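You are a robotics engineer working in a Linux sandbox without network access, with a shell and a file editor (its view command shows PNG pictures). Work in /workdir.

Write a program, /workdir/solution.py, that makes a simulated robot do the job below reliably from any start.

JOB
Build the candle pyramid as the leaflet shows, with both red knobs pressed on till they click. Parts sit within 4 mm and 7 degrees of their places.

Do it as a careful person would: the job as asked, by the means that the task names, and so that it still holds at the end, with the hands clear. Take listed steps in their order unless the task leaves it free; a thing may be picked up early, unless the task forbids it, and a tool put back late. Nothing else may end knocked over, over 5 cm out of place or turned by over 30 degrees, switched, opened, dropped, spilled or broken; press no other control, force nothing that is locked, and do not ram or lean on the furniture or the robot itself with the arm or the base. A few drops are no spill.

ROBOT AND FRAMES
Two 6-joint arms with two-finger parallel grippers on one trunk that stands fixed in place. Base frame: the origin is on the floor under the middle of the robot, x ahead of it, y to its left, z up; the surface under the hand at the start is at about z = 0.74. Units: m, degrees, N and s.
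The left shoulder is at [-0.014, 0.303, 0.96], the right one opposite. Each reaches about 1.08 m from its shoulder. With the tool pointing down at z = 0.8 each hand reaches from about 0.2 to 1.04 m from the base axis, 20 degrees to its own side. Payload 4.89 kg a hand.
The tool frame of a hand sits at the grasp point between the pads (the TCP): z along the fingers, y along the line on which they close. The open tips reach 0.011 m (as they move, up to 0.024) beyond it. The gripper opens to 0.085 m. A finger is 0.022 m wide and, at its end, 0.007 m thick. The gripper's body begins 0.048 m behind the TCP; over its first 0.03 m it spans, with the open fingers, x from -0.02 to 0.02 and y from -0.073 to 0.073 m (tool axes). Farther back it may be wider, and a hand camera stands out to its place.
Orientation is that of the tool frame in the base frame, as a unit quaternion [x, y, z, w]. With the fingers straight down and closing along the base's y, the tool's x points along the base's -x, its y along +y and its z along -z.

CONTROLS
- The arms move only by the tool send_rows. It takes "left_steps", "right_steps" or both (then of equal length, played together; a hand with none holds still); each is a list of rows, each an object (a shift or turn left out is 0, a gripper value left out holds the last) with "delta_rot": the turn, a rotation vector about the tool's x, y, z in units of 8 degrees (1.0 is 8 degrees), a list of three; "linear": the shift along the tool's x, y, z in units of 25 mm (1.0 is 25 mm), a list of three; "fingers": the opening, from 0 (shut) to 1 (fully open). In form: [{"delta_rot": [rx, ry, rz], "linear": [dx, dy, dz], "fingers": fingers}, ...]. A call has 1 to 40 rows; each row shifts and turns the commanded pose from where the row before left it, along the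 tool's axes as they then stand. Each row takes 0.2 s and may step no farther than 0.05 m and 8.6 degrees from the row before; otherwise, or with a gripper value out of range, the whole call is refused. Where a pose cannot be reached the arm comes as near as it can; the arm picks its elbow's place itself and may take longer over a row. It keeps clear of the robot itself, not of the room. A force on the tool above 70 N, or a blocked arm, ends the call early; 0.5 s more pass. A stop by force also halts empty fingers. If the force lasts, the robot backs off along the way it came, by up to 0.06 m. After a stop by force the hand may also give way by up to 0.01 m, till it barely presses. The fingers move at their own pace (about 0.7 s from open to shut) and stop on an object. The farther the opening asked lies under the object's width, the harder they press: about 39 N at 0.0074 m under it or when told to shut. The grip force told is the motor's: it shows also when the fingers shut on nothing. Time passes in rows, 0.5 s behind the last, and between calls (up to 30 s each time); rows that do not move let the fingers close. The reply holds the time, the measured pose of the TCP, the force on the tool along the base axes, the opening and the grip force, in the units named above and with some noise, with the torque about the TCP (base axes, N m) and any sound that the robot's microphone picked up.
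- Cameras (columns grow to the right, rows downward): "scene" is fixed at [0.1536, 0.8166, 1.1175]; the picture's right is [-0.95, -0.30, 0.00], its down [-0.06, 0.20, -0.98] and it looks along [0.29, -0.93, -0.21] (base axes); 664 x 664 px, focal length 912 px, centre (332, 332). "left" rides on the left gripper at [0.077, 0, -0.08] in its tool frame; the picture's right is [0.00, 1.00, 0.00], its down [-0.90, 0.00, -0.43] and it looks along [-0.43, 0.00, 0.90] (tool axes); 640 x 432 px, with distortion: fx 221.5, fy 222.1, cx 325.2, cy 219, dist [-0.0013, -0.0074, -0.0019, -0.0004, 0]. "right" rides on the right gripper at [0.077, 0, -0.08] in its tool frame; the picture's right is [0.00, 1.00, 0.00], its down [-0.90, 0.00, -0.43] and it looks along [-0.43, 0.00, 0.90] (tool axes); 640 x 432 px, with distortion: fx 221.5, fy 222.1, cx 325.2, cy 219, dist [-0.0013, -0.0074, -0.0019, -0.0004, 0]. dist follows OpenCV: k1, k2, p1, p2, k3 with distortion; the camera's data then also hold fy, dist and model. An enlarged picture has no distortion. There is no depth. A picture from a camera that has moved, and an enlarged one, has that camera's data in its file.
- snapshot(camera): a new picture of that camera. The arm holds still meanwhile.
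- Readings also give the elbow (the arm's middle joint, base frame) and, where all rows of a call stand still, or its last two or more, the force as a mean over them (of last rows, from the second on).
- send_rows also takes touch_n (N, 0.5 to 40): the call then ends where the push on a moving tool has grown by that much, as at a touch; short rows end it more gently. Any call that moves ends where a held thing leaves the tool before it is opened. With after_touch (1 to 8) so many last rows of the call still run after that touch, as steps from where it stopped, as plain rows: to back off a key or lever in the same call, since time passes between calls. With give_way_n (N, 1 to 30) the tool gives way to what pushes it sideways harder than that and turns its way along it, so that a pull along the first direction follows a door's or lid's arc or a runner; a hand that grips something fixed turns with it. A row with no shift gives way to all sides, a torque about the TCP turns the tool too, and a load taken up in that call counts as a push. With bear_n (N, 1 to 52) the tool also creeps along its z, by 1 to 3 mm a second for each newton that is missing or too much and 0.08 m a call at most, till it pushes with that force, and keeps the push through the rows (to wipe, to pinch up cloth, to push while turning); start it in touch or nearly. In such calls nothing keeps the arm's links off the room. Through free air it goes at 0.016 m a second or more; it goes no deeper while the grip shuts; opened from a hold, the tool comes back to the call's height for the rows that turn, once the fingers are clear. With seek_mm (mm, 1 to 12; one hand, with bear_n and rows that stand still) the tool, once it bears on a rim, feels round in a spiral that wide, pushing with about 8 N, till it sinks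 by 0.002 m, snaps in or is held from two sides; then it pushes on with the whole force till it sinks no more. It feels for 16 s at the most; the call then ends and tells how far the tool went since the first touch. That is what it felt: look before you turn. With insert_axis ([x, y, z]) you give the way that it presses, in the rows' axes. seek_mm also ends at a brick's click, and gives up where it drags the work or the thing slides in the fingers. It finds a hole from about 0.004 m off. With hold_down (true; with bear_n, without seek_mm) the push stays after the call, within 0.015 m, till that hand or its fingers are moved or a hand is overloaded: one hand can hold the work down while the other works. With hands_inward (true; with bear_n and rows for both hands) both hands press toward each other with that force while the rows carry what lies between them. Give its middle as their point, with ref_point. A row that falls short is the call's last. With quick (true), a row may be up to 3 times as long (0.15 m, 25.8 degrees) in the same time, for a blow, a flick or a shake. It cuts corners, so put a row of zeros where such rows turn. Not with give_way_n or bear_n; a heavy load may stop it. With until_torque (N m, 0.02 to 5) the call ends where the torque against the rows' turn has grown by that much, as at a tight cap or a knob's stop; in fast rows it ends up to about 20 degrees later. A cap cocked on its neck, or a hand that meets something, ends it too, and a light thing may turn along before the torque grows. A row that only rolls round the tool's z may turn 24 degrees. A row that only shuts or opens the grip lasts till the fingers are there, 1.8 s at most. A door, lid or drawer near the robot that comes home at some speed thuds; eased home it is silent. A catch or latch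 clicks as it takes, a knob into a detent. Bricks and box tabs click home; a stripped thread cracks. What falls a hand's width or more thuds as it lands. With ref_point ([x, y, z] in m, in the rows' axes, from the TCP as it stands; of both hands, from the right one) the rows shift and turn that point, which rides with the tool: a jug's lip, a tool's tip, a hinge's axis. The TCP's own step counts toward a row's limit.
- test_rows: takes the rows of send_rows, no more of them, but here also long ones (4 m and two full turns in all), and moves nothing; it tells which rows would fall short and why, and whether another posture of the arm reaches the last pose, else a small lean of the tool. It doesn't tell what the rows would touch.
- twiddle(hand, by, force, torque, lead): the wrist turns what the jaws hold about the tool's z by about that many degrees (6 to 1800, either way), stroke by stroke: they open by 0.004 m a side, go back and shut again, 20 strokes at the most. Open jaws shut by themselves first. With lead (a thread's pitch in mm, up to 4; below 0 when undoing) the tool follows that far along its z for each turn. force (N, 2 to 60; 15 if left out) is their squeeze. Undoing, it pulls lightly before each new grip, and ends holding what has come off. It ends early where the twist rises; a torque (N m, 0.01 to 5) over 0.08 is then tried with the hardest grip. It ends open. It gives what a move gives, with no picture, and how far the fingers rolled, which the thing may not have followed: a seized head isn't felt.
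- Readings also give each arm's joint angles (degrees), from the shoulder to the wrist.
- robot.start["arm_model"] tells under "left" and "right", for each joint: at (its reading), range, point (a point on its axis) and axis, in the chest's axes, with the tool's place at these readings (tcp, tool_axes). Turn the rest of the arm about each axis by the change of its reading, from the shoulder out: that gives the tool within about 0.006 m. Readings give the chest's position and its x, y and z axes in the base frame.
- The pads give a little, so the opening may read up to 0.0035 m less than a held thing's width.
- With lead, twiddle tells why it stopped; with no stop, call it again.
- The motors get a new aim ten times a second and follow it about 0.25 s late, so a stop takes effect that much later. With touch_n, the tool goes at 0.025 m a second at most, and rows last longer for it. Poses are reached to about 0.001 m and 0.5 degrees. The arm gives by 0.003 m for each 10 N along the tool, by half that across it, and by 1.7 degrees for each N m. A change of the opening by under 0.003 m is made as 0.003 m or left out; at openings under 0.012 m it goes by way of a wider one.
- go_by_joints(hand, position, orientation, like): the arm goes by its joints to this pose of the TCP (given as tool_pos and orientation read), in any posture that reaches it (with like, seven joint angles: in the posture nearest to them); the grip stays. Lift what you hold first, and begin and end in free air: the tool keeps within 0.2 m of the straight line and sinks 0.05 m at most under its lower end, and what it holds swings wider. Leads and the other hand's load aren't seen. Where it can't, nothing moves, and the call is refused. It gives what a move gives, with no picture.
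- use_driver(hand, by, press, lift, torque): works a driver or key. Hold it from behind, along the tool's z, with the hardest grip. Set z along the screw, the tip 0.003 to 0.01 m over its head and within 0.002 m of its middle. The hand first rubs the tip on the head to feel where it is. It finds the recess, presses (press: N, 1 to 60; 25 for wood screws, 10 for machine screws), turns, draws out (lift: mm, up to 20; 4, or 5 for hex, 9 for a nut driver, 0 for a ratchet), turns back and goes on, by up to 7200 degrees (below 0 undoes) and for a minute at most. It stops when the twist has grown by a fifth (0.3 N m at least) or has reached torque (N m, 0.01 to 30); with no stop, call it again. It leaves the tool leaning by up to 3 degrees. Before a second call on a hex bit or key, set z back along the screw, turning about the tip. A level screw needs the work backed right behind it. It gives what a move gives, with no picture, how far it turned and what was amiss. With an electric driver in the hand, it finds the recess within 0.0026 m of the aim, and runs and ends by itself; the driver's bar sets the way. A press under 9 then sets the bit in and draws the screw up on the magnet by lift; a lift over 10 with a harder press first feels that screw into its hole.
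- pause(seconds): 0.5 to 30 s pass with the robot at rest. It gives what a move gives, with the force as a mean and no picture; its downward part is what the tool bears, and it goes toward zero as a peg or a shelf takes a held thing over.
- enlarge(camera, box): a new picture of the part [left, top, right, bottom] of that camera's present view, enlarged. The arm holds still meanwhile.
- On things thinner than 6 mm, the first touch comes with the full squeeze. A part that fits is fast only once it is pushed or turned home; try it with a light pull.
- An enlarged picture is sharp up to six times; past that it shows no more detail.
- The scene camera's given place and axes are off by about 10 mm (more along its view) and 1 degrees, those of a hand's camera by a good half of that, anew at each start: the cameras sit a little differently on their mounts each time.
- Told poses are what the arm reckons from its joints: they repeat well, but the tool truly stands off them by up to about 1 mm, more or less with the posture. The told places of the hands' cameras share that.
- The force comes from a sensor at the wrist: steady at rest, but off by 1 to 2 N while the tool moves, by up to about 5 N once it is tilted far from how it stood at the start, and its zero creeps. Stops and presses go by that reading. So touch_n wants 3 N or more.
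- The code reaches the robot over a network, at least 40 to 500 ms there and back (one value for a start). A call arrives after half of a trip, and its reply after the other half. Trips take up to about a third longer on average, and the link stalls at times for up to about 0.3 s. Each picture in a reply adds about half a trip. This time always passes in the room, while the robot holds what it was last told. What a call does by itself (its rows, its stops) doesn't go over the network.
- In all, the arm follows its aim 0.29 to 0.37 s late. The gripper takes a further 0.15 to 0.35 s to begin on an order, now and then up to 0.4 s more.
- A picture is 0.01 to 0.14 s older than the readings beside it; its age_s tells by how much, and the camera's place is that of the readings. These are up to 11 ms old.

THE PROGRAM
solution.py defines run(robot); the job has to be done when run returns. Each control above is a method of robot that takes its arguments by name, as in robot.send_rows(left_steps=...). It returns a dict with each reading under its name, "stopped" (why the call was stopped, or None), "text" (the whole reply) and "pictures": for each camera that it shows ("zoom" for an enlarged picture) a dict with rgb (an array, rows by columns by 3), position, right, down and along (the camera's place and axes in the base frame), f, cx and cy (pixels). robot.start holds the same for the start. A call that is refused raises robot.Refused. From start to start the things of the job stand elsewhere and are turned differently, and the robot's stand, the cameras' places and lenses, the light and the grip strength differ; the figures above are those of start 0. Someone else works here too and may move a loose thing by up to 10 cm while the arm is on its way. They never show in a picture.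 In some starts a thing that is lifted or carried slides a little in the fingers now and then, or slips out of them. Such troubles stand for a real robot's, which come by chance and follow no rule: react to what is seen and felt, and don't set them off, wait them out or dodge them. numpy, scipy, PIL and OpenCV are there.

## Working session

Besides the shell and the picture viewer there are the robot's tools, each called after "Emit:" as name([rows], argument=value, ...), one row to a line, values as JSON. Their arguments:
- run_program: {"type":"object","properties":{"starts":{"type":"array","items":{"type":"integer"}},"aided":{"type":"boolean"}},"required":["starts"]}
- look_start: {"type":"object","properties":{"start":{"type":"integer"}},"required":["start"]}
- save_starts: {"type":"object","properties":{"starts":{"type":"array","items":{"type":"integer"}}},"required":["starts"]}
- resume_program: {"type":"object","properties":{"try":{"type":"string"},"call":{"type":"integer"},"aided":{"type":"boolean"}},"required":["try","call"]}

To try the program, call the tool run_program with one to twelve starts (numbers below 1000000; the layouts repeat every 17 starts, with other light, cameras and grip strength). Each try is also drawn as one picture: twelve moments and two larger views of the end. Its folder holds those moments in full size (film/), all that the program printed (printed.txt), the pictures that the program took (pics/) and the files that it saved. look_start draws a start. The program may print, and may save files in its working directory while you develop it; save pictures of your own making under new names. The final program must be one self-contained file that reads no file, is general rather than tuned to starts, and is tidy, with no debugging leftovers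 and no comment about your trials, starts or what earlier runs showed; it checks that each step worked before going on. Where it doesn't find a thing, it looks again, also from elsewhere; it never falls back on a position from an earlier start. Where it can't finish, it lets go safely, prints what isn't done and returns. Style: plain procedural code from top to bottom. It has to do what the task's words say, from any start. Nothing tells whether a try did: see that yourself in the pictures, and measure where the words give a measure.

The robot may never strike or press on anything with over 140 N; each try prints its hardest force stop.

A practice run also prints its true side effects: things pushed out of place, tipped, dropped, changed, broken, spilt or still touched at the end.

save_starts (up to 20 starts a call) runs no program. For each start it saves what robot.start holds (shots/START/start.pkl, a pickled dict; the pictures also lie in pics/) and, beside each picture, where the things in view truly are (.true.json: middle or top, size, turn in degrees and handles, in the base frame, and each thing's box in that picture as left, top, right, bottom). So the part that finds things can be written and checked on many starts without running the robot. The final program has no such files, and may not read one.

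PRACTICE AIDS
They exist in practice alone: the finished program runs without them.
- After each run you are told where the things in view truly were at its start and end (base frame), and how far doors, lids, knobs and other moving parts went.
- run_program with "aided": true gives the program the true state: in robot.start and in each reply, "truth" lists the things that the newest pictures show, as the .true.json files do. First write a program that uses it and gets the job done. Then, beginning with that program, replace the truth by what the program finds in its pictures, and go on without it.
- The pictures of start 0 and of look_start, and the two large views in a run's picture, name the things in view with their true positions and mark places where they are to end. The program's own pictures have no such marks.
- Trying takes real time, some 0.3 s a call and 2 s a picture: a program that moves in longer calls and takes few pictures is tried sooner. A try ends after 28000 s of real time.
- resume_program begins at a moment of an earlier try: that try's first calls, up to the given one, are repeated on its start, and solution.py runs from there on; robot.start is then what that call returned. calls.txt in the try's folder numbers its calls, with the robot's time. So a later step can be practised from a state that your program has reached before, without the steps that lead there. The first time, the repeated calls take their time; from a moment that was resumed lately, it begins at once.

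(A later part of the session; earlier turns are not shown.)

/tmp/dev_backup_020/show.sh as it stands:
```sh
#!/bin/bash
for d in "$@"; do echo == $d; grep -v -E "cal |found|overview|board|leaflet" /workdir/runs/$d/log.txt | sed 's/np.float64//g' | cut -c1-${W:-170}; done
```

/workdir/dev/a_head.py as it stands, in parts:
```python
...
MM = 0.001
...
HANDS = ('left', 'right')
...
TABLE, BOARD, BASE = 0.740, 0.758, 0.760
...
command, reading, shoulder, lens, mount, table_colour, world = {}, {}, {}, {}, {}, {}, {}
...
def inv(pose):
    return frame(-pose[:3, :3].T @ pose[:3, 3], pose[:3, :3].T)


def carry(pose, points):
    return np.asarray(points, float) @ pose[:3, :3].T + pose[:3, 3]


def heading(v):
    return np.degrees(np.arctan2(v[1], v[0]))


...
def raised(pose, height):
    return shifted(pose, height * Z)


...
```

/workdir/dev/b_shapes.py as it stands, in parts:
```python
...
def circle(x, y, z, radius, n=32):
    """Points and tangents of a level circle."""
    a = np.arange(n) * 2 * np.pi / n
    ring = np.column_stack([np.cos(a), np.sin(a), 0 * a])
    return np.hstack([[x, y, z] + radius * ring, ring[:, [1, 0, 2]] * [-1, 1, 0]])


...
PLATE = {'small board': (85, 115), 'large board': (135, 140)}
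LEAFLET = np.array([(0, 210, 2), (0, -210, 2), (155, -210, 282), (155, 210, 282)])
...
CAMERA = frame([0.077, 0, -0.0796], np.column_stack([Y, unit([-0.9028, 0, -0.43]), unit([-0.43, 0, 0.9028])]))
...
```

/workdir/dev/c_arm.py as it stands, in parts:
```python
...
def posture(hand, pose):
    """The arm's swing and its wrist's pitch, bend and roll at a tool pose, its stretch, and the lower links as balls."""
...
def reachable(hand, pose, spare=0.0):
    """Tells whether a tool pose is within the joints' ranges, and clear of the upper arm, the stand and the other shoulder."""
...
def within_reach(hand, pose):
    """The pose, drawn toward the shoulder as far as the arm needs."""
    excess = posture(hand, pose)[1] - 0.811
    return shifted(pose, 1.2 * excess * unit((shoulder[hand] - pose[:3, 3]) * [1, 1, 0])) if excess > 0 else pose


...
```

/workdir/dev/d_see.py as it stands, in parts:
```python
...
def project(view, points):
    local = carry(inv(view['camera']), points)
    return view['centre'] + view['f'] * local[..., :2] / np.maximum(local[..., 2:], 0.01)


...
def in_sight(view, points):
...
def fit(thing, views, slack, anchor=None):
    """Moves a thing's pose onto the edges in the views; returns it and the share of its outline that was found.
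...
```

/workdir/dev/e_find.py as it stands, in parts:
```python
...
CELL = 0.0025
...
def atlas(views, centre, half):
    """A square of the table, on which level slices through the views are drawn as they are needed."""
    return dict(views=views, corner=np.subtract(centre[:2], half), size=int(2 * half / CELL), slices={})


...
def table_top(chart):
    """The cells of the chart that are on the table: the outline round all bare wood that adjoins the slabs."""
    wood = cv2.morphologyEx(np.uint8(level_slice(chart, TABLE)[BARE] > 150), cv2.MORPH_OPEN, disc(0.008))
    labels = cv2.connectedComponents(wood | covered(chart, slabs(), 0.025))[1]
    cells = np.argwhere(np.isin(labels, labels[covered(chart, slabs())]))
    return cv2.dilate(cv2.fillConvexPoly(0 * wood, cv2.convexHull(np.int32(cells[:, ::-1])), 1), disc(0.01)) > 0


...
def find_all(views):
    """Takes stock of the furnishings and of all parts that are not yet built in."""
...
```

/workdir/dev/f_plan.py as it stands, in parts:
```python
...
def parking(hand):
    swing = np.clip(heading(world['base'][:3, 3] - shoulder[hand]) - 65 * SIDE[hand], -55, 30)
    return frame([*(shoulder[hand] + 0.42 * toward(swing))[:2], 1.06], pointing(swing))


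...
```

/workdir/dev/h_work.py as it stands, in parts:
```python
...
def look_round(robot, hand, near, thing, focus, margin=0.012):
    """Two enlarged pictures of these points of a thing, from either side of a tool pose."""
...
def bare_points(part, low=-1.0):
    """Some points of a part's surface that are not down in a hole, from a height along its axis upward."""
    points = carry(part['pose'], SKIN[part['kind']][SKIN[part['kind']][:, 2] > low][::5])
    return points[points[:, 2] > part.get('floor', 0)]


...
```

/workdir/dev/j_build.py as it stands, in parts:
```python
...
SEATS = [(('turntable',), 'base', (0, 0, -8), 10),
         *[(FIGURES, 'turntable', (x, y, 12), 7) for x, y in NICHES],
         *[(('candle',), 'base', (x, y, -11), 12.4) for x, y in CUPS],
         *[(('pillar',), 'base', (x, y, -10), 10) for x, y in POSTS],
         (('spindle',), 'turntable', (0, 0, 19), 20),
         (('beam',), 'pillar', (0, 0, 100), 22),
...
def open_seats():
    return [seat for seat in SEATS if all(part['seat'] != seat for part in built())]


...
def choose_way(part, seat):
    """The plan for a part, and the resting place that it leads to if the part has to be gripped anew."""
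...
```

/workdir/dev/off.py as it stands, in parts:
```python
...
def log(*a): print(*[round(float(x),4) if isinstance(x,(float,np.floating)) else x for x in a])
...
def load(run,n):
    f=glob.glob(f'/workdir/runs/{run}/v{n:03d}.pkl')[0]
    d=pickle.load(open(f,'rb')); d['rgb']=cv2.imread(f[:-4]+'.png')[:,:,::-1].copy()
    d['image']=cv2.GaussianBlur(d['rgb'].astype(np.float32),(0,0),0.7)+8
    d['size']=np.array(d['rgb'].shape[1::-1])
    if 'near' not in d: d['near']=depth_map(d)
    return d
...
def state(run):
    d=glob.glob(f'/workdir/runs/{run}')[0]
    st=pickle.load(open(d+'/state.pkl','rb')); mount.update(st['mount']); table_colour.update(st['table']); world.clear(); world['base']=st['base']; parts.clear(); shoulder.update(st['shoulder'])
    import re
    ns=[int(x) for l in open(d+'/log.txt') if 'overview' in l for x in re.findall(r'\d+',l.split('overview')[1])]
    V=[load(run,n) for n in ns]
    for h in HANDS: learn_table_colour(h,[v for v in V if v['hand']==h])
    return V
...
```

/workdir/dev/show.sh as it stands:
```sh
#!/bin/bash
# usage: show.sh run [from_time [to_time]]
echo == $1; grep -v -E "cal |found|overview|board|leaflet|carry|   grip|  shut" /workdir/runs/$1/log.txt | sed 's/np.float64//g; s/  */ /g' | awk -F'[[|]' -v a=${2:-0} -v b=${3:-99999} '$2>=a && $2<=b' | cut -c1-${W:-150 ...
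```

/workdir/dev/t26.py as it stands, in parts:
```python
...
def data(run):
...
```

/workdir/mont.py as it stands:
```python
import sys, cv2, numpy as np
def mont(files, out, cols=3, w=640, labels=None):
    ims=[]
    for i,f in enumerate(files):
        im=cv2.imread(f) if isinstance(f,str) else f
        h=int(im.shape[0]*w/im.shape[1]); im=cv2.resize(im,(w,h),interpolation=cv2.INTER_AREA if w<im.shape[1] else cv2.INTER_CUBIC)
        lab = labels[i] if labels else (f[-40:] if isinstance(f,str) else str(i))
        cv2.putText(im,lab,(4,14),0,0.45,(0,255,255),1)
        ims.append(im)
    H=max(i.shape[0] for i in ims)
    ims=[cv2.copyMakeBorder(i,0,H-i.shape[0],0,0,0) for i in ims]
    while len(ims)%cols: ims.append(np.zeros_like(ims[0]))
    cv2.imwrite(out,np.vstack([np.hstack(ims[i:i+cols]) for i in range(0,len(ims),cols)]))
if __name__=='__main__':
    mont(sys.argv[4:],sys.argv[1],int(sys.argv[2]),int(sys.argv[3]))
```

```bash
cd /workdir/dev; cat > t29.py <<'E'
from t26 import *
import re
run=sys.argv[1]
D={d[0]:d for d in data(run)}
def fixed(v):
    n=v['n']; h=v['hand']
    E=np.mean([d[2]@CAMERA@inv(d[3]) for k,d in D.items() if d[1]==h and k<=n],0)
    tool=E@D[n][3]@inv(CAMERA)
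    return dict(v,tool=tool,camera=tool@v['mounts'][h])
for l in open(f'/workdir/runs/{run}/log.txt'):
    m=re.search(r'  (base) \[(\d+), (\d+)\] share ([\d.]+)',l)
    if not m: continue
    V=[fixed(load(run,int(m.group(k)))) for k in (2,3)]; th=V[0]['thing']
    R=[fit(th,[v],(2,2,2,.7,.7,1)) for v in V]
    d=inv(R[0][0])@R[1][0]; b=(V[1]['tool']-V[0]['tool'])[:3,3]
    print(V[0]['n'],V[0]['hand'],posture(V[0]['hand'],V[0]['tool'])[0].round(),m.group(4),[round(r[1],2) for r in R],'diff',((R[1][0]-R[0][0])[:3,3]/MM).round(1),Rotation.from_matrix(d[:3,:3]).as_rotvec(degrees=True).round(2),'baseline',(b/MM).round(),'z',round(R[0][0][2,3]/MM,1),round(V[0]['f']))
E
for s in 13 10 3 7; do echo $s; python3 t29.py 021_start$s; done
```

```text
13
22 right [-7.  0. 90. 52.] 0.82 [np.float64(0.94), np.float64(0.98)] diff [ 0.6 -0.7  0. ] [-0.02  0.11 -0.09] baseline [-68. -42.   0.] z 760.2 349
51 right [-10.   0.  90.   4.] 0.7 [np.float64(0.89), np.float64(0.8)] diff [ 1.4 -0.7  0. ] [-0.05 -0.24 -0.17] baseline [-68. -65.  -0.] z 760.2 403
58 right [ 1. -0. 90. -0.] 0.41 [np.float64(0.64), np.float64(0.73)] diff [0.7 0.2 0.2] [ 0.07 -0.04 -0.03] baseline [  1. -80.   1.] z 759.9 824
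66 right [  2.   0.  90. -13.] 0.51 [np.float64(0.78), np.float64(0.77)] diff [ 1.1  0.1 -0.1] [ 0.13 -0.01  0.08] baseline [-27. -90.  40.] z 760.2 485
73 right [10. -0. 90.  9.] 0.59 [np.float64(0.84), np.float64(0.93)] diff [0.9 0.7 0.1] [ 0.08 -0.11  0.16] baseline [ 51. -80. -40.] z 760.0 607
80 right [-1.  0. 90. 29.] 0.55 [np.float64(0.8), np.float64(0.73)] diff [1.  0.  0.2] [-0.13 -0.24 -0.11] baseline [  5. -95.  -0.] z 760.3 679
87 right [-8. -0. 90. 22.] 0.56 [np.float64(0.83), np.float64(0.86)] diff [1.5 0.4 0.2] [ 0.16 -0.2   0.  ] baseline [  4. -94.   1.] z 760.1 641
94 right [ 7. -0. 90. -8.] 0.63 [np.float64(0.84), np.float64(0.8)] diff [ 1.   0.8 -0.1] [ 0.11  0.06 -0.18] baseline [ 79. -62.  40.] z 760.3 598
10
24 left [-17.  -8.  90.  -1.] 0.7 [np.float64(0.91), np.float64(0.91)] diff [-0.4  0.1 -0.2] [ 0.04  0.01 -0.01] baseline [-25. -77.  -0.] z 759.0 419
3
24 right [26. -0. 90.  7.] 0.84 [np.float64(0.95), np.float64(0.99)] diff [-0.  -0.3  0.3] [ 0.04  0.21 -0.02] baseline [ 26. -76. -50.] z 760.0 409
78 left [-21.  -0.  90. -95.] 0.81 [np.float64(0.86), np.float64(0.87)] diff [-0.2 -0.3 -0.4] [0.32 0.21 0.1 ] baseline [-72.  35.  40.] z 760.3 464
85 left [ -15.   -0.   90. -102.] 0.66 [np.float64(0.79), np.float64(0.85)] diff [ 0.  -0.   0.2] [-0.28  0.01  0.07] baseline [-93. -10.  -1.] z 759.6 679
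92 left [ -26.    0.   90. -105.] 0.67 [np.float64(0.74), np.float64(0.8)] diff [-0.6  0.   0.2] [ 0.05 -0.06  0.13] baseline [-27.  90.  -0.] z 759.5 476
99 left [ -25.    0.   90. -121.] 0.69 [np.float64(0.69), np.float64(0.76)] diff [ 0.1 -0.1  0.2] [-0.03 -0.07  0.29] baseline [-86.  39.   0.] z 759.4 550
106 left [ -26.    0.   90. -121.] 0.86 [np.float64(0.86), np.float64(0.9)] diff [-0.4 -0.4 -0.7] [0.2  0.28 0.02] baseline [-3. 94. 40.] z 760.3 520
113 left [ -27.   -0.   90. -119.] 0.95 [np.float64(0.92), np.float64(0.88)] diff [-0.4 -0.  -0.1] [-0.09 -0.03  0.01] baseline [ 47. 128. -89.] z 759.5 644
7
24 left [-13.   0.  83. -94.] 0.92 [np.float64(0.93), np.float64(0.93)] diff [-0.3  0.3 -0.3] [0.07 0.1  0.  ] baseline [-91. -25.  50.] z 760.2 386
59 right [  27.    0.   90. -106.] 0.59 [np.float64(0.64), np.float64(0.66)] diff [-0.4  0.4 -0.4] [-0.25 -0.11 -0.01] baseline [93. 18.  1.] z 760.1 518
66 right [ 31.  -7.  87. -26.] 0.75 [np.float64(0.79), np.float64(0.84)] diff [ 0.2  0.7 -0.3] [ 0.38 -0.11 -0.15] baseline [ 40. -85.   0.] z 760.1 439
73 right [ 37.  -0.  89. -21.] 0.69 [np.float64(0.79), np.float64(0.76)] diff [ 0.5 -0.  -0.1] [-0.23 -0.07 -0.13] baseline [ 69. -23.  40.] z 760.2 602
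80 right [34. -0. 90. -8.] 0.68 [np.float64(0.7), np.float64(0.74)] diff [ 0.9  0.4 -0.7] [ 0.2   0.03 -0.13] baseline [ 55. -59. -39.] z 760.4 784
87 right [ 29.  -7.  88. -13.] 0.68 [np.float64(0.65), np.float64(0.67)] diff [ 0.5  0.1 -0.3] [-0.27 -0.15  0.01] baseline [ 37. -40. -40.] z 760.3 921
94 right [34. -7. 89. -8.] 0.66 [np.float64(0.8), np.float64(0.8)] diff [0.6 0.3 0.1] [-0.2   0.13 -0.14] baseline [ 50. -59.   0.] z 760.0 596
```

```bash
cd /workdir; W=150 dev/show.sh 021_start10 419 560; W=200 dev/show.sh 021_start3 160 260;  W=200 dev/show.sh 021_start3 370 400; grep -n -E "TROUBLE|astray" runs/021_start{3,1,7}/log.txt | cut -c1-220
```

```text
== 021_start10
[419|296] review [72, 73, 74] 0.97 [ 0.12 -0.09 0.13]
[419|296] review turntable 0.86 [ 0.6 -0.08 9.83]
[426|302] inspect turntable [75, 76] share 0.79 moved [-0.81 0.91 0.09] at [0.64 0.06 0.75] tilt 0.12
[426|302] seated turntable True 0.62 -0.14 9.65 False
[451|322] inspect turntable [77, 78] share 0.49 moved [-0.05 -0.67 -0.25] at [0.64 0.06 0.75] tilt 0.28
[456|328] near 0.85 [(0.87, 0), (0.86, 0), (0.85, 0), (0.85, 0), (0.84, 1)]
[456|328] again turntable [79, 80] share 0.87 moved [-0.39 -0.69 0.38] tilt 0.06
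[456|328] seated turntable True 0.78 0.38 8.68 False
[484|348] inspect turntable [81, 82] share 0.76 moved [0.3 0.17 0.06] at [0.64 0.06 0.75] tilt 0.33
[484|348] seated turntable True 0.33 0.06 7.53 False
[507|367] inspect turntable [83, 84] share 0.48 moved [ 0.24 -0.05 0.25] at [0.64 0.06 0.75] tilt 0.41
[510|373] near 0.85 [(0.84, 0), (0.82, 0), (0.79, 0), (0.78, 1), (0.52, 5)]
[510|373] again turntable [85, 86] share 0.84 moved [-0.01 0.09 0.36] tilt 0.23
[510|373] seated turntable True 0.11 0.36 8.91 False
[534|387] TROUBLE the turntable does not sit right
== 021_start3
[162|92] base [24, 25] share 0.84 moved [ 0.92 -0.17 0.7 ] 0.41 0.04
[176|101] lower [ 0.15 -0.06 -0.33] [ 0. -0.2 1.8] True []
[184|109] inspect turntable [27, 28] share 0.78 moved [ 0.36 -0.24 -0.66] at [0.75 0.03 0.75] tilt 0.1
[184|109] seated turntable True 0.4 -0.66 0.38 False
[184|109] snowman (0, 33, 12) left ('slant', (-60.0), 'firm', (7.2), 'cost', (2.79)) 
[195|113] astray [110.08 -8.23 -69.14] stopped in row 9 (left hand): the arm was blocked; the commanded pose is now the measured one
[195|113] TROUBLE the left arm did not get there: stopped in row 9 (left hand): the arm was blocked; the commanded pose is now the measured one
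[240|142] TROUBLE the left arm did not get there: stopped in row 7 (left hand): the arm was blocked; the commanded pose is now the measured one
[241|144] astray [-407.97 315.7 12.3 ] stopped in row 2 (left hand): the arm was blocked; the commanded pose is now the measured one
[241|144] TROUBLE the left arm did not get there: stopped in row 2 (left hand): the arm was blocked; the commanded pose is now the measured one
== 021_start3
[376|227] inspect tree [54, 55] share 0.61 moved [0.62 0.31 0.09] at [0.77 0.06 0.76] tilt 0.23
[376|227] seated tree True 0.74 0.09 0.23 False
[376|227] snowman (0, -33, 12) left ('slant', (-52.5), 'firm', (7.1), 'cost', (3.37)) 
[384|230] astray [ -25.81 204.67 -110.15] stopped in row 16 (left hand): the arm was blocked (hand on something outside); the commanded pose is now the measured one
[384|230] TROUBLE the left arm did not get there: stopped in row 16 (left hand): the arm was blocked (hand on something outside); the commanded pose is now the measured one
runs/021_start3/log.txt:42:[195|113]    astray [110.08  -8.23 -69.14] stopped in row 9 (left hand): the arm was blocked; the commanded pose is now the measured one
runs/021_start3/log.txt:43:[195|113] TROUBLE the left arm did not get there: stopped in row 9 (left hand): the arm was blocked; the commanded pose is now the measured one
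runs/021_start3/log.txt:45:[240|142] TROUBLE the left arm did not get there: stopped in row 7 (left hand): the arm was blocked; the commanded pose is now the measured one
runs/021_start3/log.txt:46:[241|144]    astray [-407.97  315.7    12.3 ] stopped in row 2 (left hand): the arm was blocked; the commanded pose is now the measured one
runs/021_start3/log.txt:47:[241|144] TROUBLE the left arm did not get there: stopped in row 2 (left hand): the arm was blocked; the commanded pose is now the measured one
runs/021_start3/log.txt:79:[384|230]    astray [ -25.81  204.67 -110.15] stopped in row 16 (left hand): the arm was blocked (hand on something outside); the commanded pose is now the measured one
runs/021_start3/log.txt:80:[384|230] TROUBLE the left arm did not get there: stopped in row 16 (left hand): the arm was blocked (hand on something outside); the commanded pose is now the measured one
runs/021_start3/log.txt:240:[1209|783] TROUBLE the knob cannot be taken
```

```bash
cd /workdir/dev; sed -n 109,116p ../runs/021_start3/calls.txt; sed -n 138,146p ../runs/021_start3/calls.txt; ls ../runs/021_start3/state* | tr '\n' ' '; cat >> off.py <<'E'
def loadstate(run,call):
    S,t=pickle.load(open(f'/workdir/runs/{run}/state{call}.pkl','rb'))
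    for k in S:
        if isinstance(S[k],dict): globals()[k].clear(); globals()[k].update(S[k])
        else: globals()[k][:]=S[k]
    for p in parts:
        if 'seat' in p: p['seat']=next(s for s in SEATS if s[0]==p['seat'][0] and s[2][:2]==p['seat'][2][:2])
def dry():
    g=globals(); g['passable']=lambda *a:True
    def send(robot,hand,poses,width=None,**k):
        for i,p in enumerate(poses):
            a,s,l=posture(hand,p); print('   ',i+1,hand,p[:3,3].round(3),a.round(),round(s,3),reachable(hand,p),'wrist',l[0,:3].round(2))
        if poses: command[hand]=poses[-1]; reading[hand]['pose']=poses[-1]
    g['send']=send
    class Stop(Exception): pass
    def look(*a,**k): print('look'); return None
    g['look']=look
E
cat > t30.py <<'E'
import off
from off import *
for call in (109,227):
  loadstate('021_start3',call); dry()
  part=[p for p in parts if p['kind']=='snowman'][0]; print(part['pose'].round(3)); seat=open_seats()[0]
  rest,plan=choose_way(part,seat); hand=plan['hand']; print(hand,plan['slant'],plan['pick'].round(3),posture(hand,plan['pick'])[0],'from',command[hand][:3,3],posture(hand,command[hand])[0])
  near = within_reach(hand, raised(plan['pick'], plan['rise'] + 0.01))
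  off.look_round(None,hand,near,part,bare_points(part))
E
python3 t30.py
```

```text
109 184.3 s enlarge
110 185.9 s test_rows
111 191.6 s send_rows
112 192.0 s test_rows
113 195.4 s send_rows
114 198.7 s send_rows
115 200.6 s send_rows
116 200.9 s test_rows
138 233.7 s test_rows
139 236.1 s send_rows
140 236.5 s enlarge
141 237.1 s test_rows
142 239.5 s send_rows
143 239.9 s test_rows
144 241.1 s send_rows
145 241.5 s test_rows
146 245.3 s send_rows
../runs/021_start3/state109.pkl ../runs/021_start3/state181.pkl ../runs/021_start3/state227.pkl ../runs/021_start3/state268.pkl ../runs/021_start3/state316.pkl ../runs/021_start3/state373.pkl ../runs/021_start3/state427.pkl ../runs/021_start3/state468.pkl ../runs/021_start3/state508.pkl ../runs/021_start3/state549.pkl ../runs/021_start3/state589.pkl ../runs/021_start3/state642.pkl ../runs/021_start3/state67.pkl ../runs/021_start3/state701.pkl ../runs/021_start3/state771.pkl ../runs/021_start3/state820.pkl ../runs/021_start3/state891.pkl [[-0.135 -0.5    0.855  0.725]
 [-0.078  0.866  0.494  0.564]
 [-0.988  0.    -0.156  0.756]
 [ 0.     0.     0.     1.   ]]
left -60.0 [[-0.673 -0.5   -0.545  0.75 ]
 [-0.389  0.866 -0.315  0.579]
 [ 0.629 -0.    -0.777  0.766]
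 [ 0.     0.     0.     1.   ]] [24.9511 38.8911 86.8251  3.9277] from [0.4235 0.6302 1.06  ] [ 48.6053  -0.      90.     -18.6053]
    1 left [0.453 0.635 1.039] [ 46.   4.  90. -16.] 0.475 True wrist [0.46 0.65 1.28]
    2 left [0.483 0.638 1.018] [ 44.   8.  90. -14.] 0.499 True wrist [0.51 0.66 1.26]
    3 left [0.513 0.639 0.997] [ 42.  12.  89. -12.] 0.526 True wrist [0.55 0.67 1.23]
    4 left [0.543 0.64  0.977] [ 39.  16.  89. -10.] 0.556 True wrist [0.59 0.68 1.21]
    5 left [0.574 0.639 0.956] [37. 19. 89. -8.] 0.587 True wrist [0.64 0.69 1.18]
    6 left [0.605 0.637 0.935] [35. 23. 89. -6.] 0.621 True wrist [0.68 0.7  1.16]
    7 left [0.636 0.633 0.914] [33. 27. 89. -4.] 0.657 True wrist [0.73 0.7  1.13]
    8 left [0.668 0.628 0.893] [31. 31. 89. -2.] 0.694 True wrist [0.77 0.7  1.1 ]
    9 left [0.699 0.621 0.872] [30. 35. 89. -0.] 0.732 True wrist [0.82 0.7  1.07]
    10 left [0.73  0.614 0.852] [28. 39. 89.  2.] 0.771 True wrist [0.86 0.69 1.04]
    11 left [0.73  0.614 0.852] [28. 39. 89.  2.] 0.771 True wrist [0.86 0.69 1.04]
look
    1 left [0.75  0.598 0.838] [26. 39. 88.  3.] 0.783 True wrist [0.88 0.67 1.03]
    2 left [0.769 0.582 0.825] [25. 39. 87.  4.] 0.795 True wrist [0.9  0.66 1.01]
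    3 left [0.788 0.564 0.812] [23. 39. 86.  5.] 0.807 True wrist [0.92 0.64 1.  ]
    4 left [0.788 0.564 0.812] [23. 39. 86.  5.] 0.807 True wrist [0.92 0.64 1.  ]
look
[[-0.135 -0.5    0.855  0.725]
 [-0.078  0.866  0.494  0.565]
 [-0.988  0.    -0.156  0.756]
 [ 0.     0.     0.     1.   ]]
left -52.5 [[-0.596 -0.5   -0.628  0.752]
 [-0.344  0.866 -0.363  0.58 ]
 [ 0.725 -0.    -0.688  0.765]
 [ 0.     0.     0.     1.   ]] [25.1065 46.3955 86.4524  3.3728] from [0.7371 0.0823 0.9419] [  -0.692    15.1322   36.0379 -108.4118]
    1 left [0.737 0.082 0.962] [  -1.   15.   36. -108.] 0.644 True wrist [0.78 0.28 1.1 ]
    2 left [0.737 0.082 0.962] [  -1.   15.   36. -108.] 0.644 True wrist [0.78 0.28 1.1 ]
    3 left [0.746 0.11  0.962] [   1.   17.   39. -103.] 0.653 True wrist [0.79 0.3  1.11]
    4 left [0.753 0.137 0.962] [  3.  19.  42. -97.] 0.664 True wrist [0.8  0.32 1.11]
    5 left [0.759 0.164 0.962] [  4.  21.  44. -92.] 0.674 True wrist [0.81 0.34 1.12]
    6 left [0.764 0.192 0.962] [  6.  22.  47. -86.] 0.684 True wrist [0.82 0.36 1.13]
    7 left [0.769 0.219 0.962] [  7.  24.  50. -80.] 0.695 True wrist [0.82 0.38 1.13]
    8 left [0.772 0.247 0.962] [  9.  26.  53. -75.] 0.705 True wrist [0.83 0.4  1.14]
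    9 left [0.774 0.275 0.962] [ 10.  27.  55. -69.] 0.715 True wrist [0.84 0.43 1.14]
    10 left [0.775 0.302 0.962] [ 12.  29.  58. -63.] 0.725 True wrist [0.85 0.45 1.14]
    11 left [0.775 0.329 0.962] [ 13.  30.  61. -57.] 0.735 True wrist [0.85 0.47 1.14]
    12 left [0.773 0.356 0.962] [ 15.  32.  64. -51.] 0.744 True wrist [0.86 0.49 1.15]
    13 left [0.771 0.383 0.962] [ 16.  34.  66. -45.] 0.753 True wrist [0.86 0.51 1.15]
    14 left [0.768 0.41  0.962] [ 17.  35.  69. -39.] 0.762 True wrist [0.87 0.53 1.15]
    15 left [0.764 0.436 0.962] [ 19.  37.  72. -33.] 0.77 True wrist [0.87 0.55 1.15]
    16 left [0.759 0.462 0.962] [ 20.  38.  74. -27.] 0.778 True wrist [0.87 0.57 1.14]
    17 left [0.753 0.488 0.962] [ 21.  40.  77. -21.] 0.785 True wrist [0.87 0.59 1.14]
    18 left [0.746 0.513 0.962] [ 23.  42.  80. -15.] 0.791 True wrist [0.87 0.61 1.14]
    19 left [0.738 0.538 0.962] [24. 43. 82. -9.] 0.797 True wrist [0.87 0.63 1.14]
    20 left [0.729 0.563 0.962] [25. 45. 85. -4.] 0.803 True wrist [0.87 0.65 1.13]
    21 left [0.719 0.587 0.962] [26. 46. 87.  2.] 0.808 True wrist [0.87 0.67 1.13]
    22 left [0.719 0.587 0.962] [26. 46. 87.  2.] 0.808 True wrist [0.87 0.67 1.13]
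    23 left [0.725 0.588 0.924] [26. 46. 87.  3.] 0.803 True wrist [0.88 0.68 1.09]
    24 left [0.732 0.59  0.886] [26. 46. 87.  3.] 0.801 True wrist [0.88 0.68 1.05]
    25 left [0.738 0.591 0.848] [26. 46. 87.  3.] 0.8 True wrist [0.89 0.68 1.02]
    26 left [0.744 0.593 0.811] [26. 46. 87.  3.] 0.802 True wrist [0.9  0.68 0.98]
    27 left [0.744 0.593 0.811] [26. 46. 87.  3.] 0.802 True wrist [0.9  0.68 0.98]
look
    1 left [0.746 0.575 0.831] [25. 46. 86.  3.] 0.801 True wrist [0.9  0.66 1.  ]
    2 left [0.747 0.557 0.851] [24. 46. 86.  4.] 0.8 True wrist [0.9  0.64 1.02]
    3 left [0.747 0.557 0.851] [24. 46. 86.  4.] 0.8 True wrist [0.9  0.64 1.02]
look
```

View /workdir/runs/021_start3/film.png

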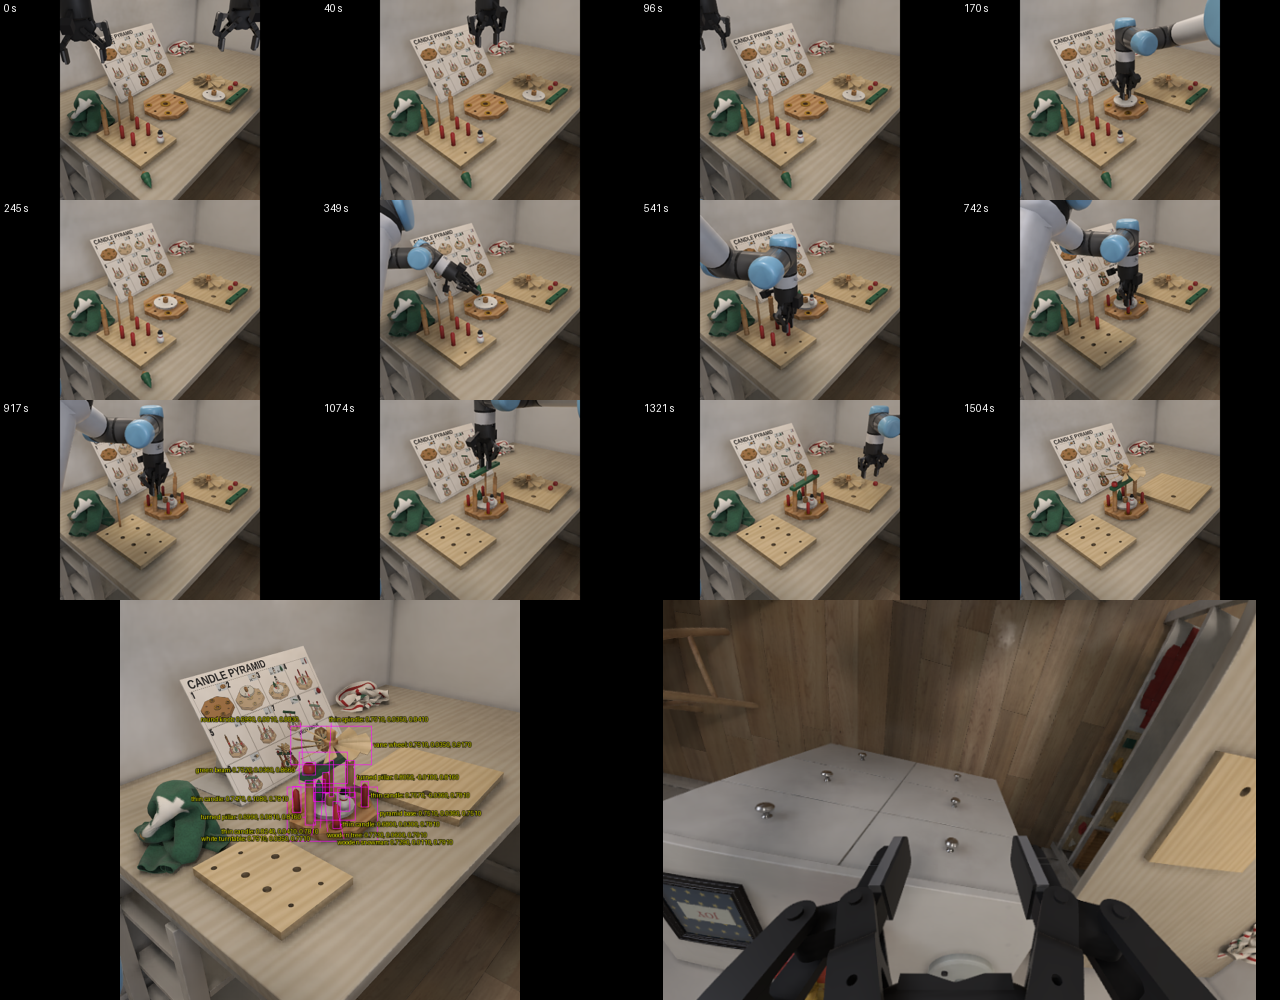

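```bash
cd /workdir/dev; ls ../runs | tr '\n' ' '; cat t9.py; python3 - <<'E'
import cv2,sys
sys.path.append('/workdir')
from mont import mont
mont([cv2.imread(f'/workdir/shots/{s}/pics/000_scene.png') for s in range(17)],'/workdir/v/m.png',6,320,[str(s) for s in range(17)])
E
```

```text
002_start0 003_start7 005_start1 006_start13 007_start1 007_start18 008_start0 008_start2 009_start102 009_start103 009_start104 009_start105 009_start106 009_start107 009_start108 009_start109 009_start110 010_start111 010_start112 010_start113 010_start114 010_start115 010_start116 010_start117 010_start118 011_start1 011_start7 012_start7 013_start0 013_start13 013_start7 013_start9 014_start0 014_start7 015_start0 015_start13 016_start0 017_start0 018_start0 019_start0 020_start0 021_start1 021_start10 021_start13 021_start3 021_start5 021_start7 022_start10 023_start10 024_start10 025_start10 from off import *
import off
out=[]
def lg(*a):
    if a[0]=='  found': out.append((a[1],a[2],a[3],a[4]))
off.log=lg
ims=[]
for s in range(102,119):
    V=state(f'*_start{s}'); t=time.time(); out.clear(); find_all(V)
    print(s,end=' ')
    for k,sc,c,tl in out:
        T=[x for x in truth(s) if NAMES.get(x['name'])==k]
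        print(f"{k[:2]}{sc*100:.0f}/{min([np.linalg.norm(c-x['centre'])/MM for x in T]+[99]):.0f}"+(f'@{tl}' if tl else ''),end=' ')
    print(len(world['cloth']),round(world['cloth'][:,2].max(),3),round(time.time()-t,1))
    pickle.dump((dict(world),list(parts)),open(f'/workdir/v/world{s%17}.pkl','wb'))
    if s in (102,104,110,115):
        ch=atlas(V,world['base'][:3,3],0.55)
        im=np.zeros((440,440,3),np.uint8); im[table_top(ch)]=60; im[covered(ch,slabs())]=120; im[covered(ch,parts)]=(0,0,255)
        for p in world['cloth']:
            i,j=((p[:2]-ch['corner'])/CELL+.5).astype(int); im[i:i+2,j:j+2]=(0,int(60+(p[2]-.74)*1400),0)
        for p in world['table']:
            i,j=((p[:2]-ch['corner'])/CELL+.5).astype(int); im[i,j]=255
        ims.append(im[::-1,::-1].copy())
mont(ims,'/workdir/v/a.png',4,440)
```

View /workdir/v/m.png

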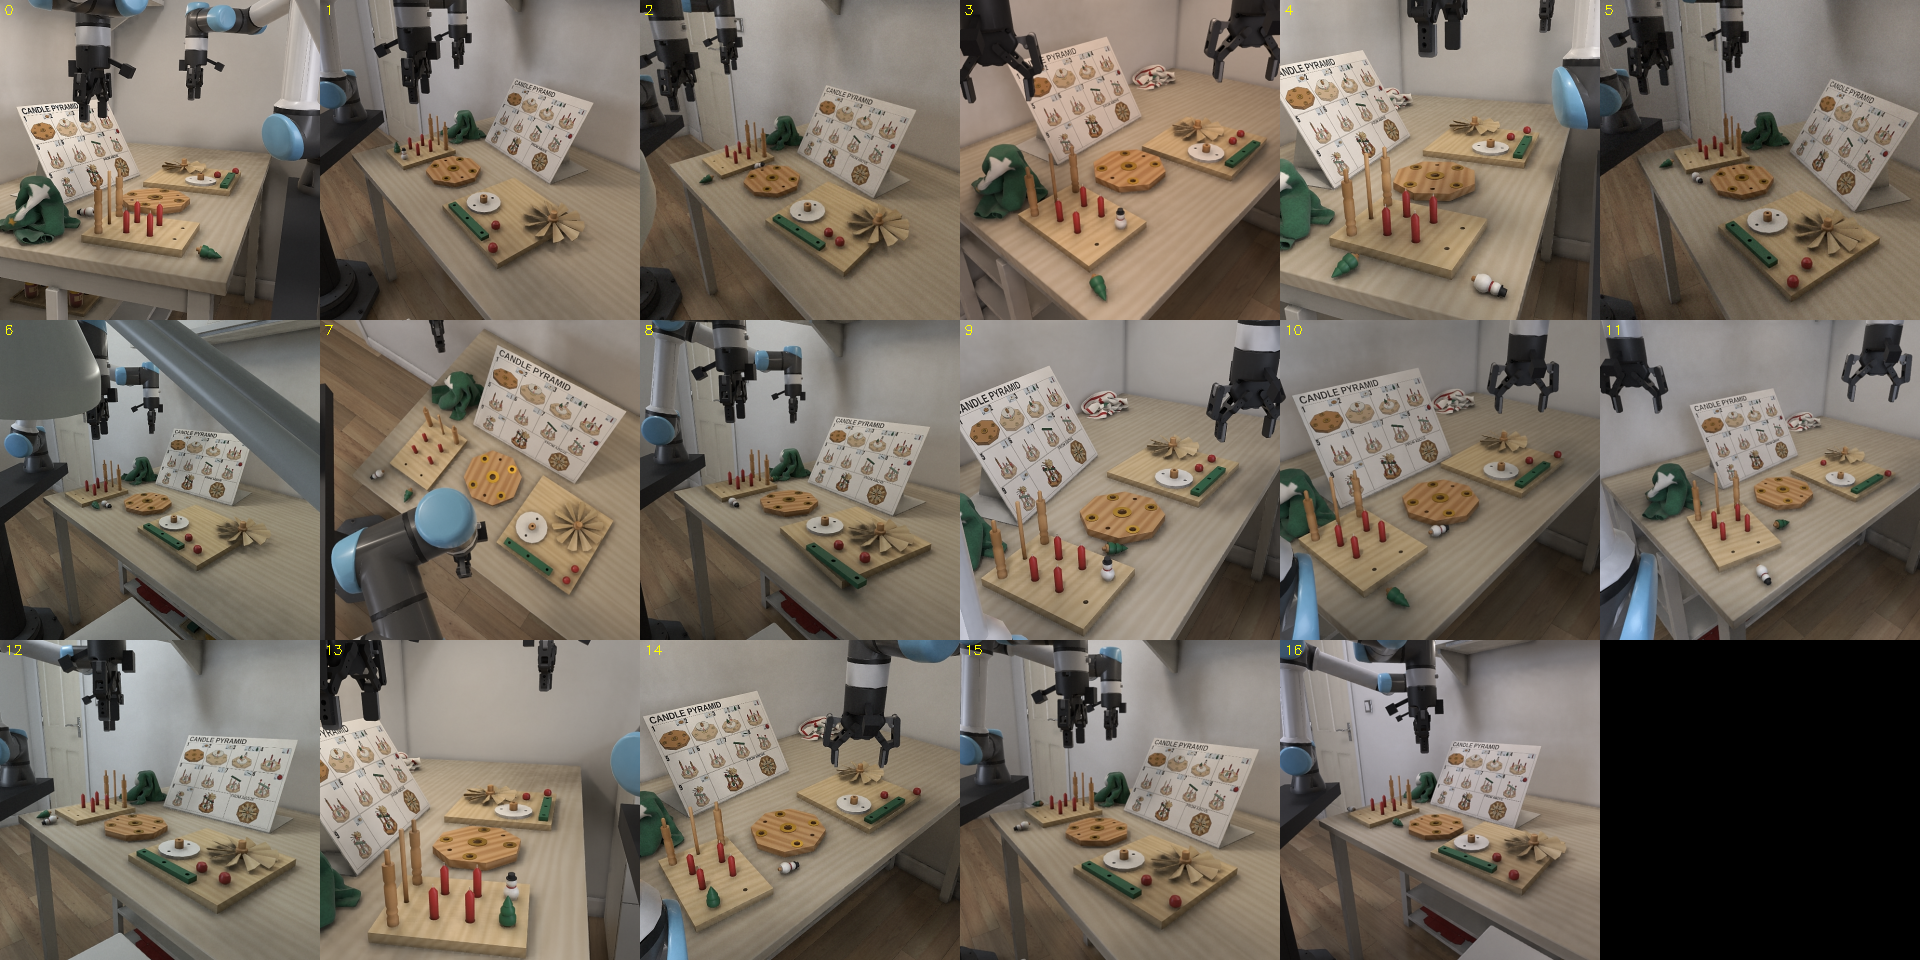

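```bash
cd /workdir/dev; cat > t31.py <<'E'
from off import *
import off
off.log=lambda *a:None
def ortho(V,c,half=0.8,cell=0.004,z=TABLE):
    n=int(2*half/cell); g=np.stack(np.meshgrid(np.arange(n),np.arange(n),indexing='ij'),-1)*cell+np.array(c[:2])-half
    P=np.concatenate([g,np.full((n,n,1),z)],-1); best=np.full((n,n),9.); im=np.zeros((n,n,3),np.uint8)
    for v in V:
        ok=in_sight(v,P.reshape(-1,3)).reshape(n,n); d=np.linalg.norm(P-v['camera'][:3,3],axis=2); u=project(v,P)
        s=cv2.remap(v['rgb'],u.astype(np.float32),None,cv2.INTER_LINEAR); m=ok&(d<best); im[m]=s[m][:,::-1]; best[m]=d[m]
    return im,lambda p:(int((p[1]-c[1]+half)/cell),int((p[0]-c[0]+half)/cell))
ims=[]
for s in range(102,119):
    V=state(f'*_start{s}'); find_all(V); c=world['base'][:3,3]
    im,f=ortho(V,c); ch=atlas(V,c,0.55); T=np.uint8(table_top(ch))
    cs=cv2.findContours(T,cv2.RETR_EXTERNAL,cv2.CHAIN_APPROX_SIMPLE)[0][0][:,0,::-1]*CELL+ch['corner']
    cv2.polylines(im,[np.int32([f(p) for p in cs])],True,(0,255,255))
    for v in V: cv2.circle(im,f(v['tool'][:3,3]),3,(0,0,255),-1)
    for h in HANDS: cv2.circle(im,f(shoulder[h]),5,(255,0,0),-1); cv2.circle(im,f(parking(h)[:3,3]),3,(255,0,255),-1)
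    L=carry(world['leaflet'],LEAFLET*MM); cv2.polylines(im,[np.int32([f(p) for p in L])],True,(0,255,0))
    ims.append((s%17,im[::-1,::-1].copy()))
    print(s%17,c[:2].round(3),[ (k,round(heading(world[k][:3,0])),world[k][:2,3].round(2)) for k in ('leaflet',*PLATE)])
    pickle.dump((dict(world),list(parts)),open(f'/workdir/v/world{s%17}.pkl','wb'))
ims.sort(key=lambda a:a[0])
mont([i for _,i in ims],'/workdir/v/m.png',5,400,[str(s) for s,_ in ims])
E
python3 t31.py
```

```text
0 [ 0.519 -0.315] [('leaflet', -12, array([ 0.71, -0.4 ])), ('small board', 90, array([ 0.47, -0.08])), ('large board', 90, array([ 0.47, -0.6 ]))]
1 [0.639 0.069] [('leaflet', 38, array([0.85, 0.2 ])), ('small board', 134, array([0.47, 0.2 ])), ('large board', 132, array([ 0.84, -0.16]))]
2 [0.73  0.022] [('leaflet', 41, array([0.93, 0.11])), ('small board', 135, array([0.57, 0.17])), ('large board', 142, array([ 0.94, -0.17]))]
3 [0.751 0.037] [('leaflet', 50, array([0.96, 0.1 ])), ('small board', 134, array([0.55, 0.16])), ('large board', 139, array([ 0.88, -0.21]))]
4 [ 0.51  -0.359] [('leaflet', 1, array([ 0.72, -0.46])), ('small board', 86, array([ 0.47, -0.13])), ('large board', 90, array([ 0.47, -0.65]))]
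5 [0.63 0.21] [('leaflet', 34, array([0.85, 0.31])), ('small board', 131, array([0.47, 0.36])), ('large board', 142, array([ 0.84, -0.01]))]
6 [0.676 0.07 ] [('leaflet', 50, array([0.85, 0.2 ])), ('small board', 134, array([0.43, 0.19])), ('large board', 131, array([ 0.85, -0.15]))]
7 [0.715 0.106] [('leaflet', 47, array([0.83, 0.18])), ('small board', 135, array([0.51, 0.24])), ('large board', 135, array([ 0.89, -0.11]))]
8 [0.651 0.062] [('leaflet', 42, array([0.84, 0.15])), ('small board', 132, array([0.45, 0.21])), ('large board', 125, array([ 0.84, -0.16]))]
9 [0.682 0.018] [('leaflet', 55, array([0.87, 0.13])), ('small board', 136, array([0.51, 0.18])), ('large board', 131, array([ 0.88, -0.19]))]
10 [0.641 0.055] [('leaflet', 41, array([0.78, 0.15])), ('small board', 133, array([0.48, 0.24])), ('large board', 136, array([ 0.84, -0.16]))]
11 [0.745 0.06 ] [('leaflet', 49, array([0.93, 0.13])), ('small board', 123, array([0.53, 0.2 ])), ('large board', 135, array([ 0.9 , -0.17]))]
12 [0.627 0.047] [('leaflet', 51, array([0.86, 0.17])), ('small board', 135, array([0.46, 0.21])), ('large board', 135, array([ 0.84, -0.16]))]
13 [ 0.483 -0.324] [('leaflet', 1, array([ 0.69, -0.37])), ('small board', 95, array([ 0.46, -0.08])), ('large board', 90, array([ 0.47, -0.6 ]))]
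14 [0.668 0.152] [('leaflet', 49, array([0.9, 0.3])), ('small board', 127, array([0.49, 0.31])), ('large board', 135, array([ 0.87, -0.06]))]
15 [0.631 0.053] [('leaflet', 48, array([0.83, 0.15])), ('small board', 136, array([0.46, 0.21])), ('large board', 143, array([ 0.82, -0.16]))]
16 [0.65  0.024] [('leaflet', 42, array([0.77, 0.14])), ('small board', 132, array([0.45, 0.19])), ('large board', 136, array([ 0.82, -0.17]))]
```

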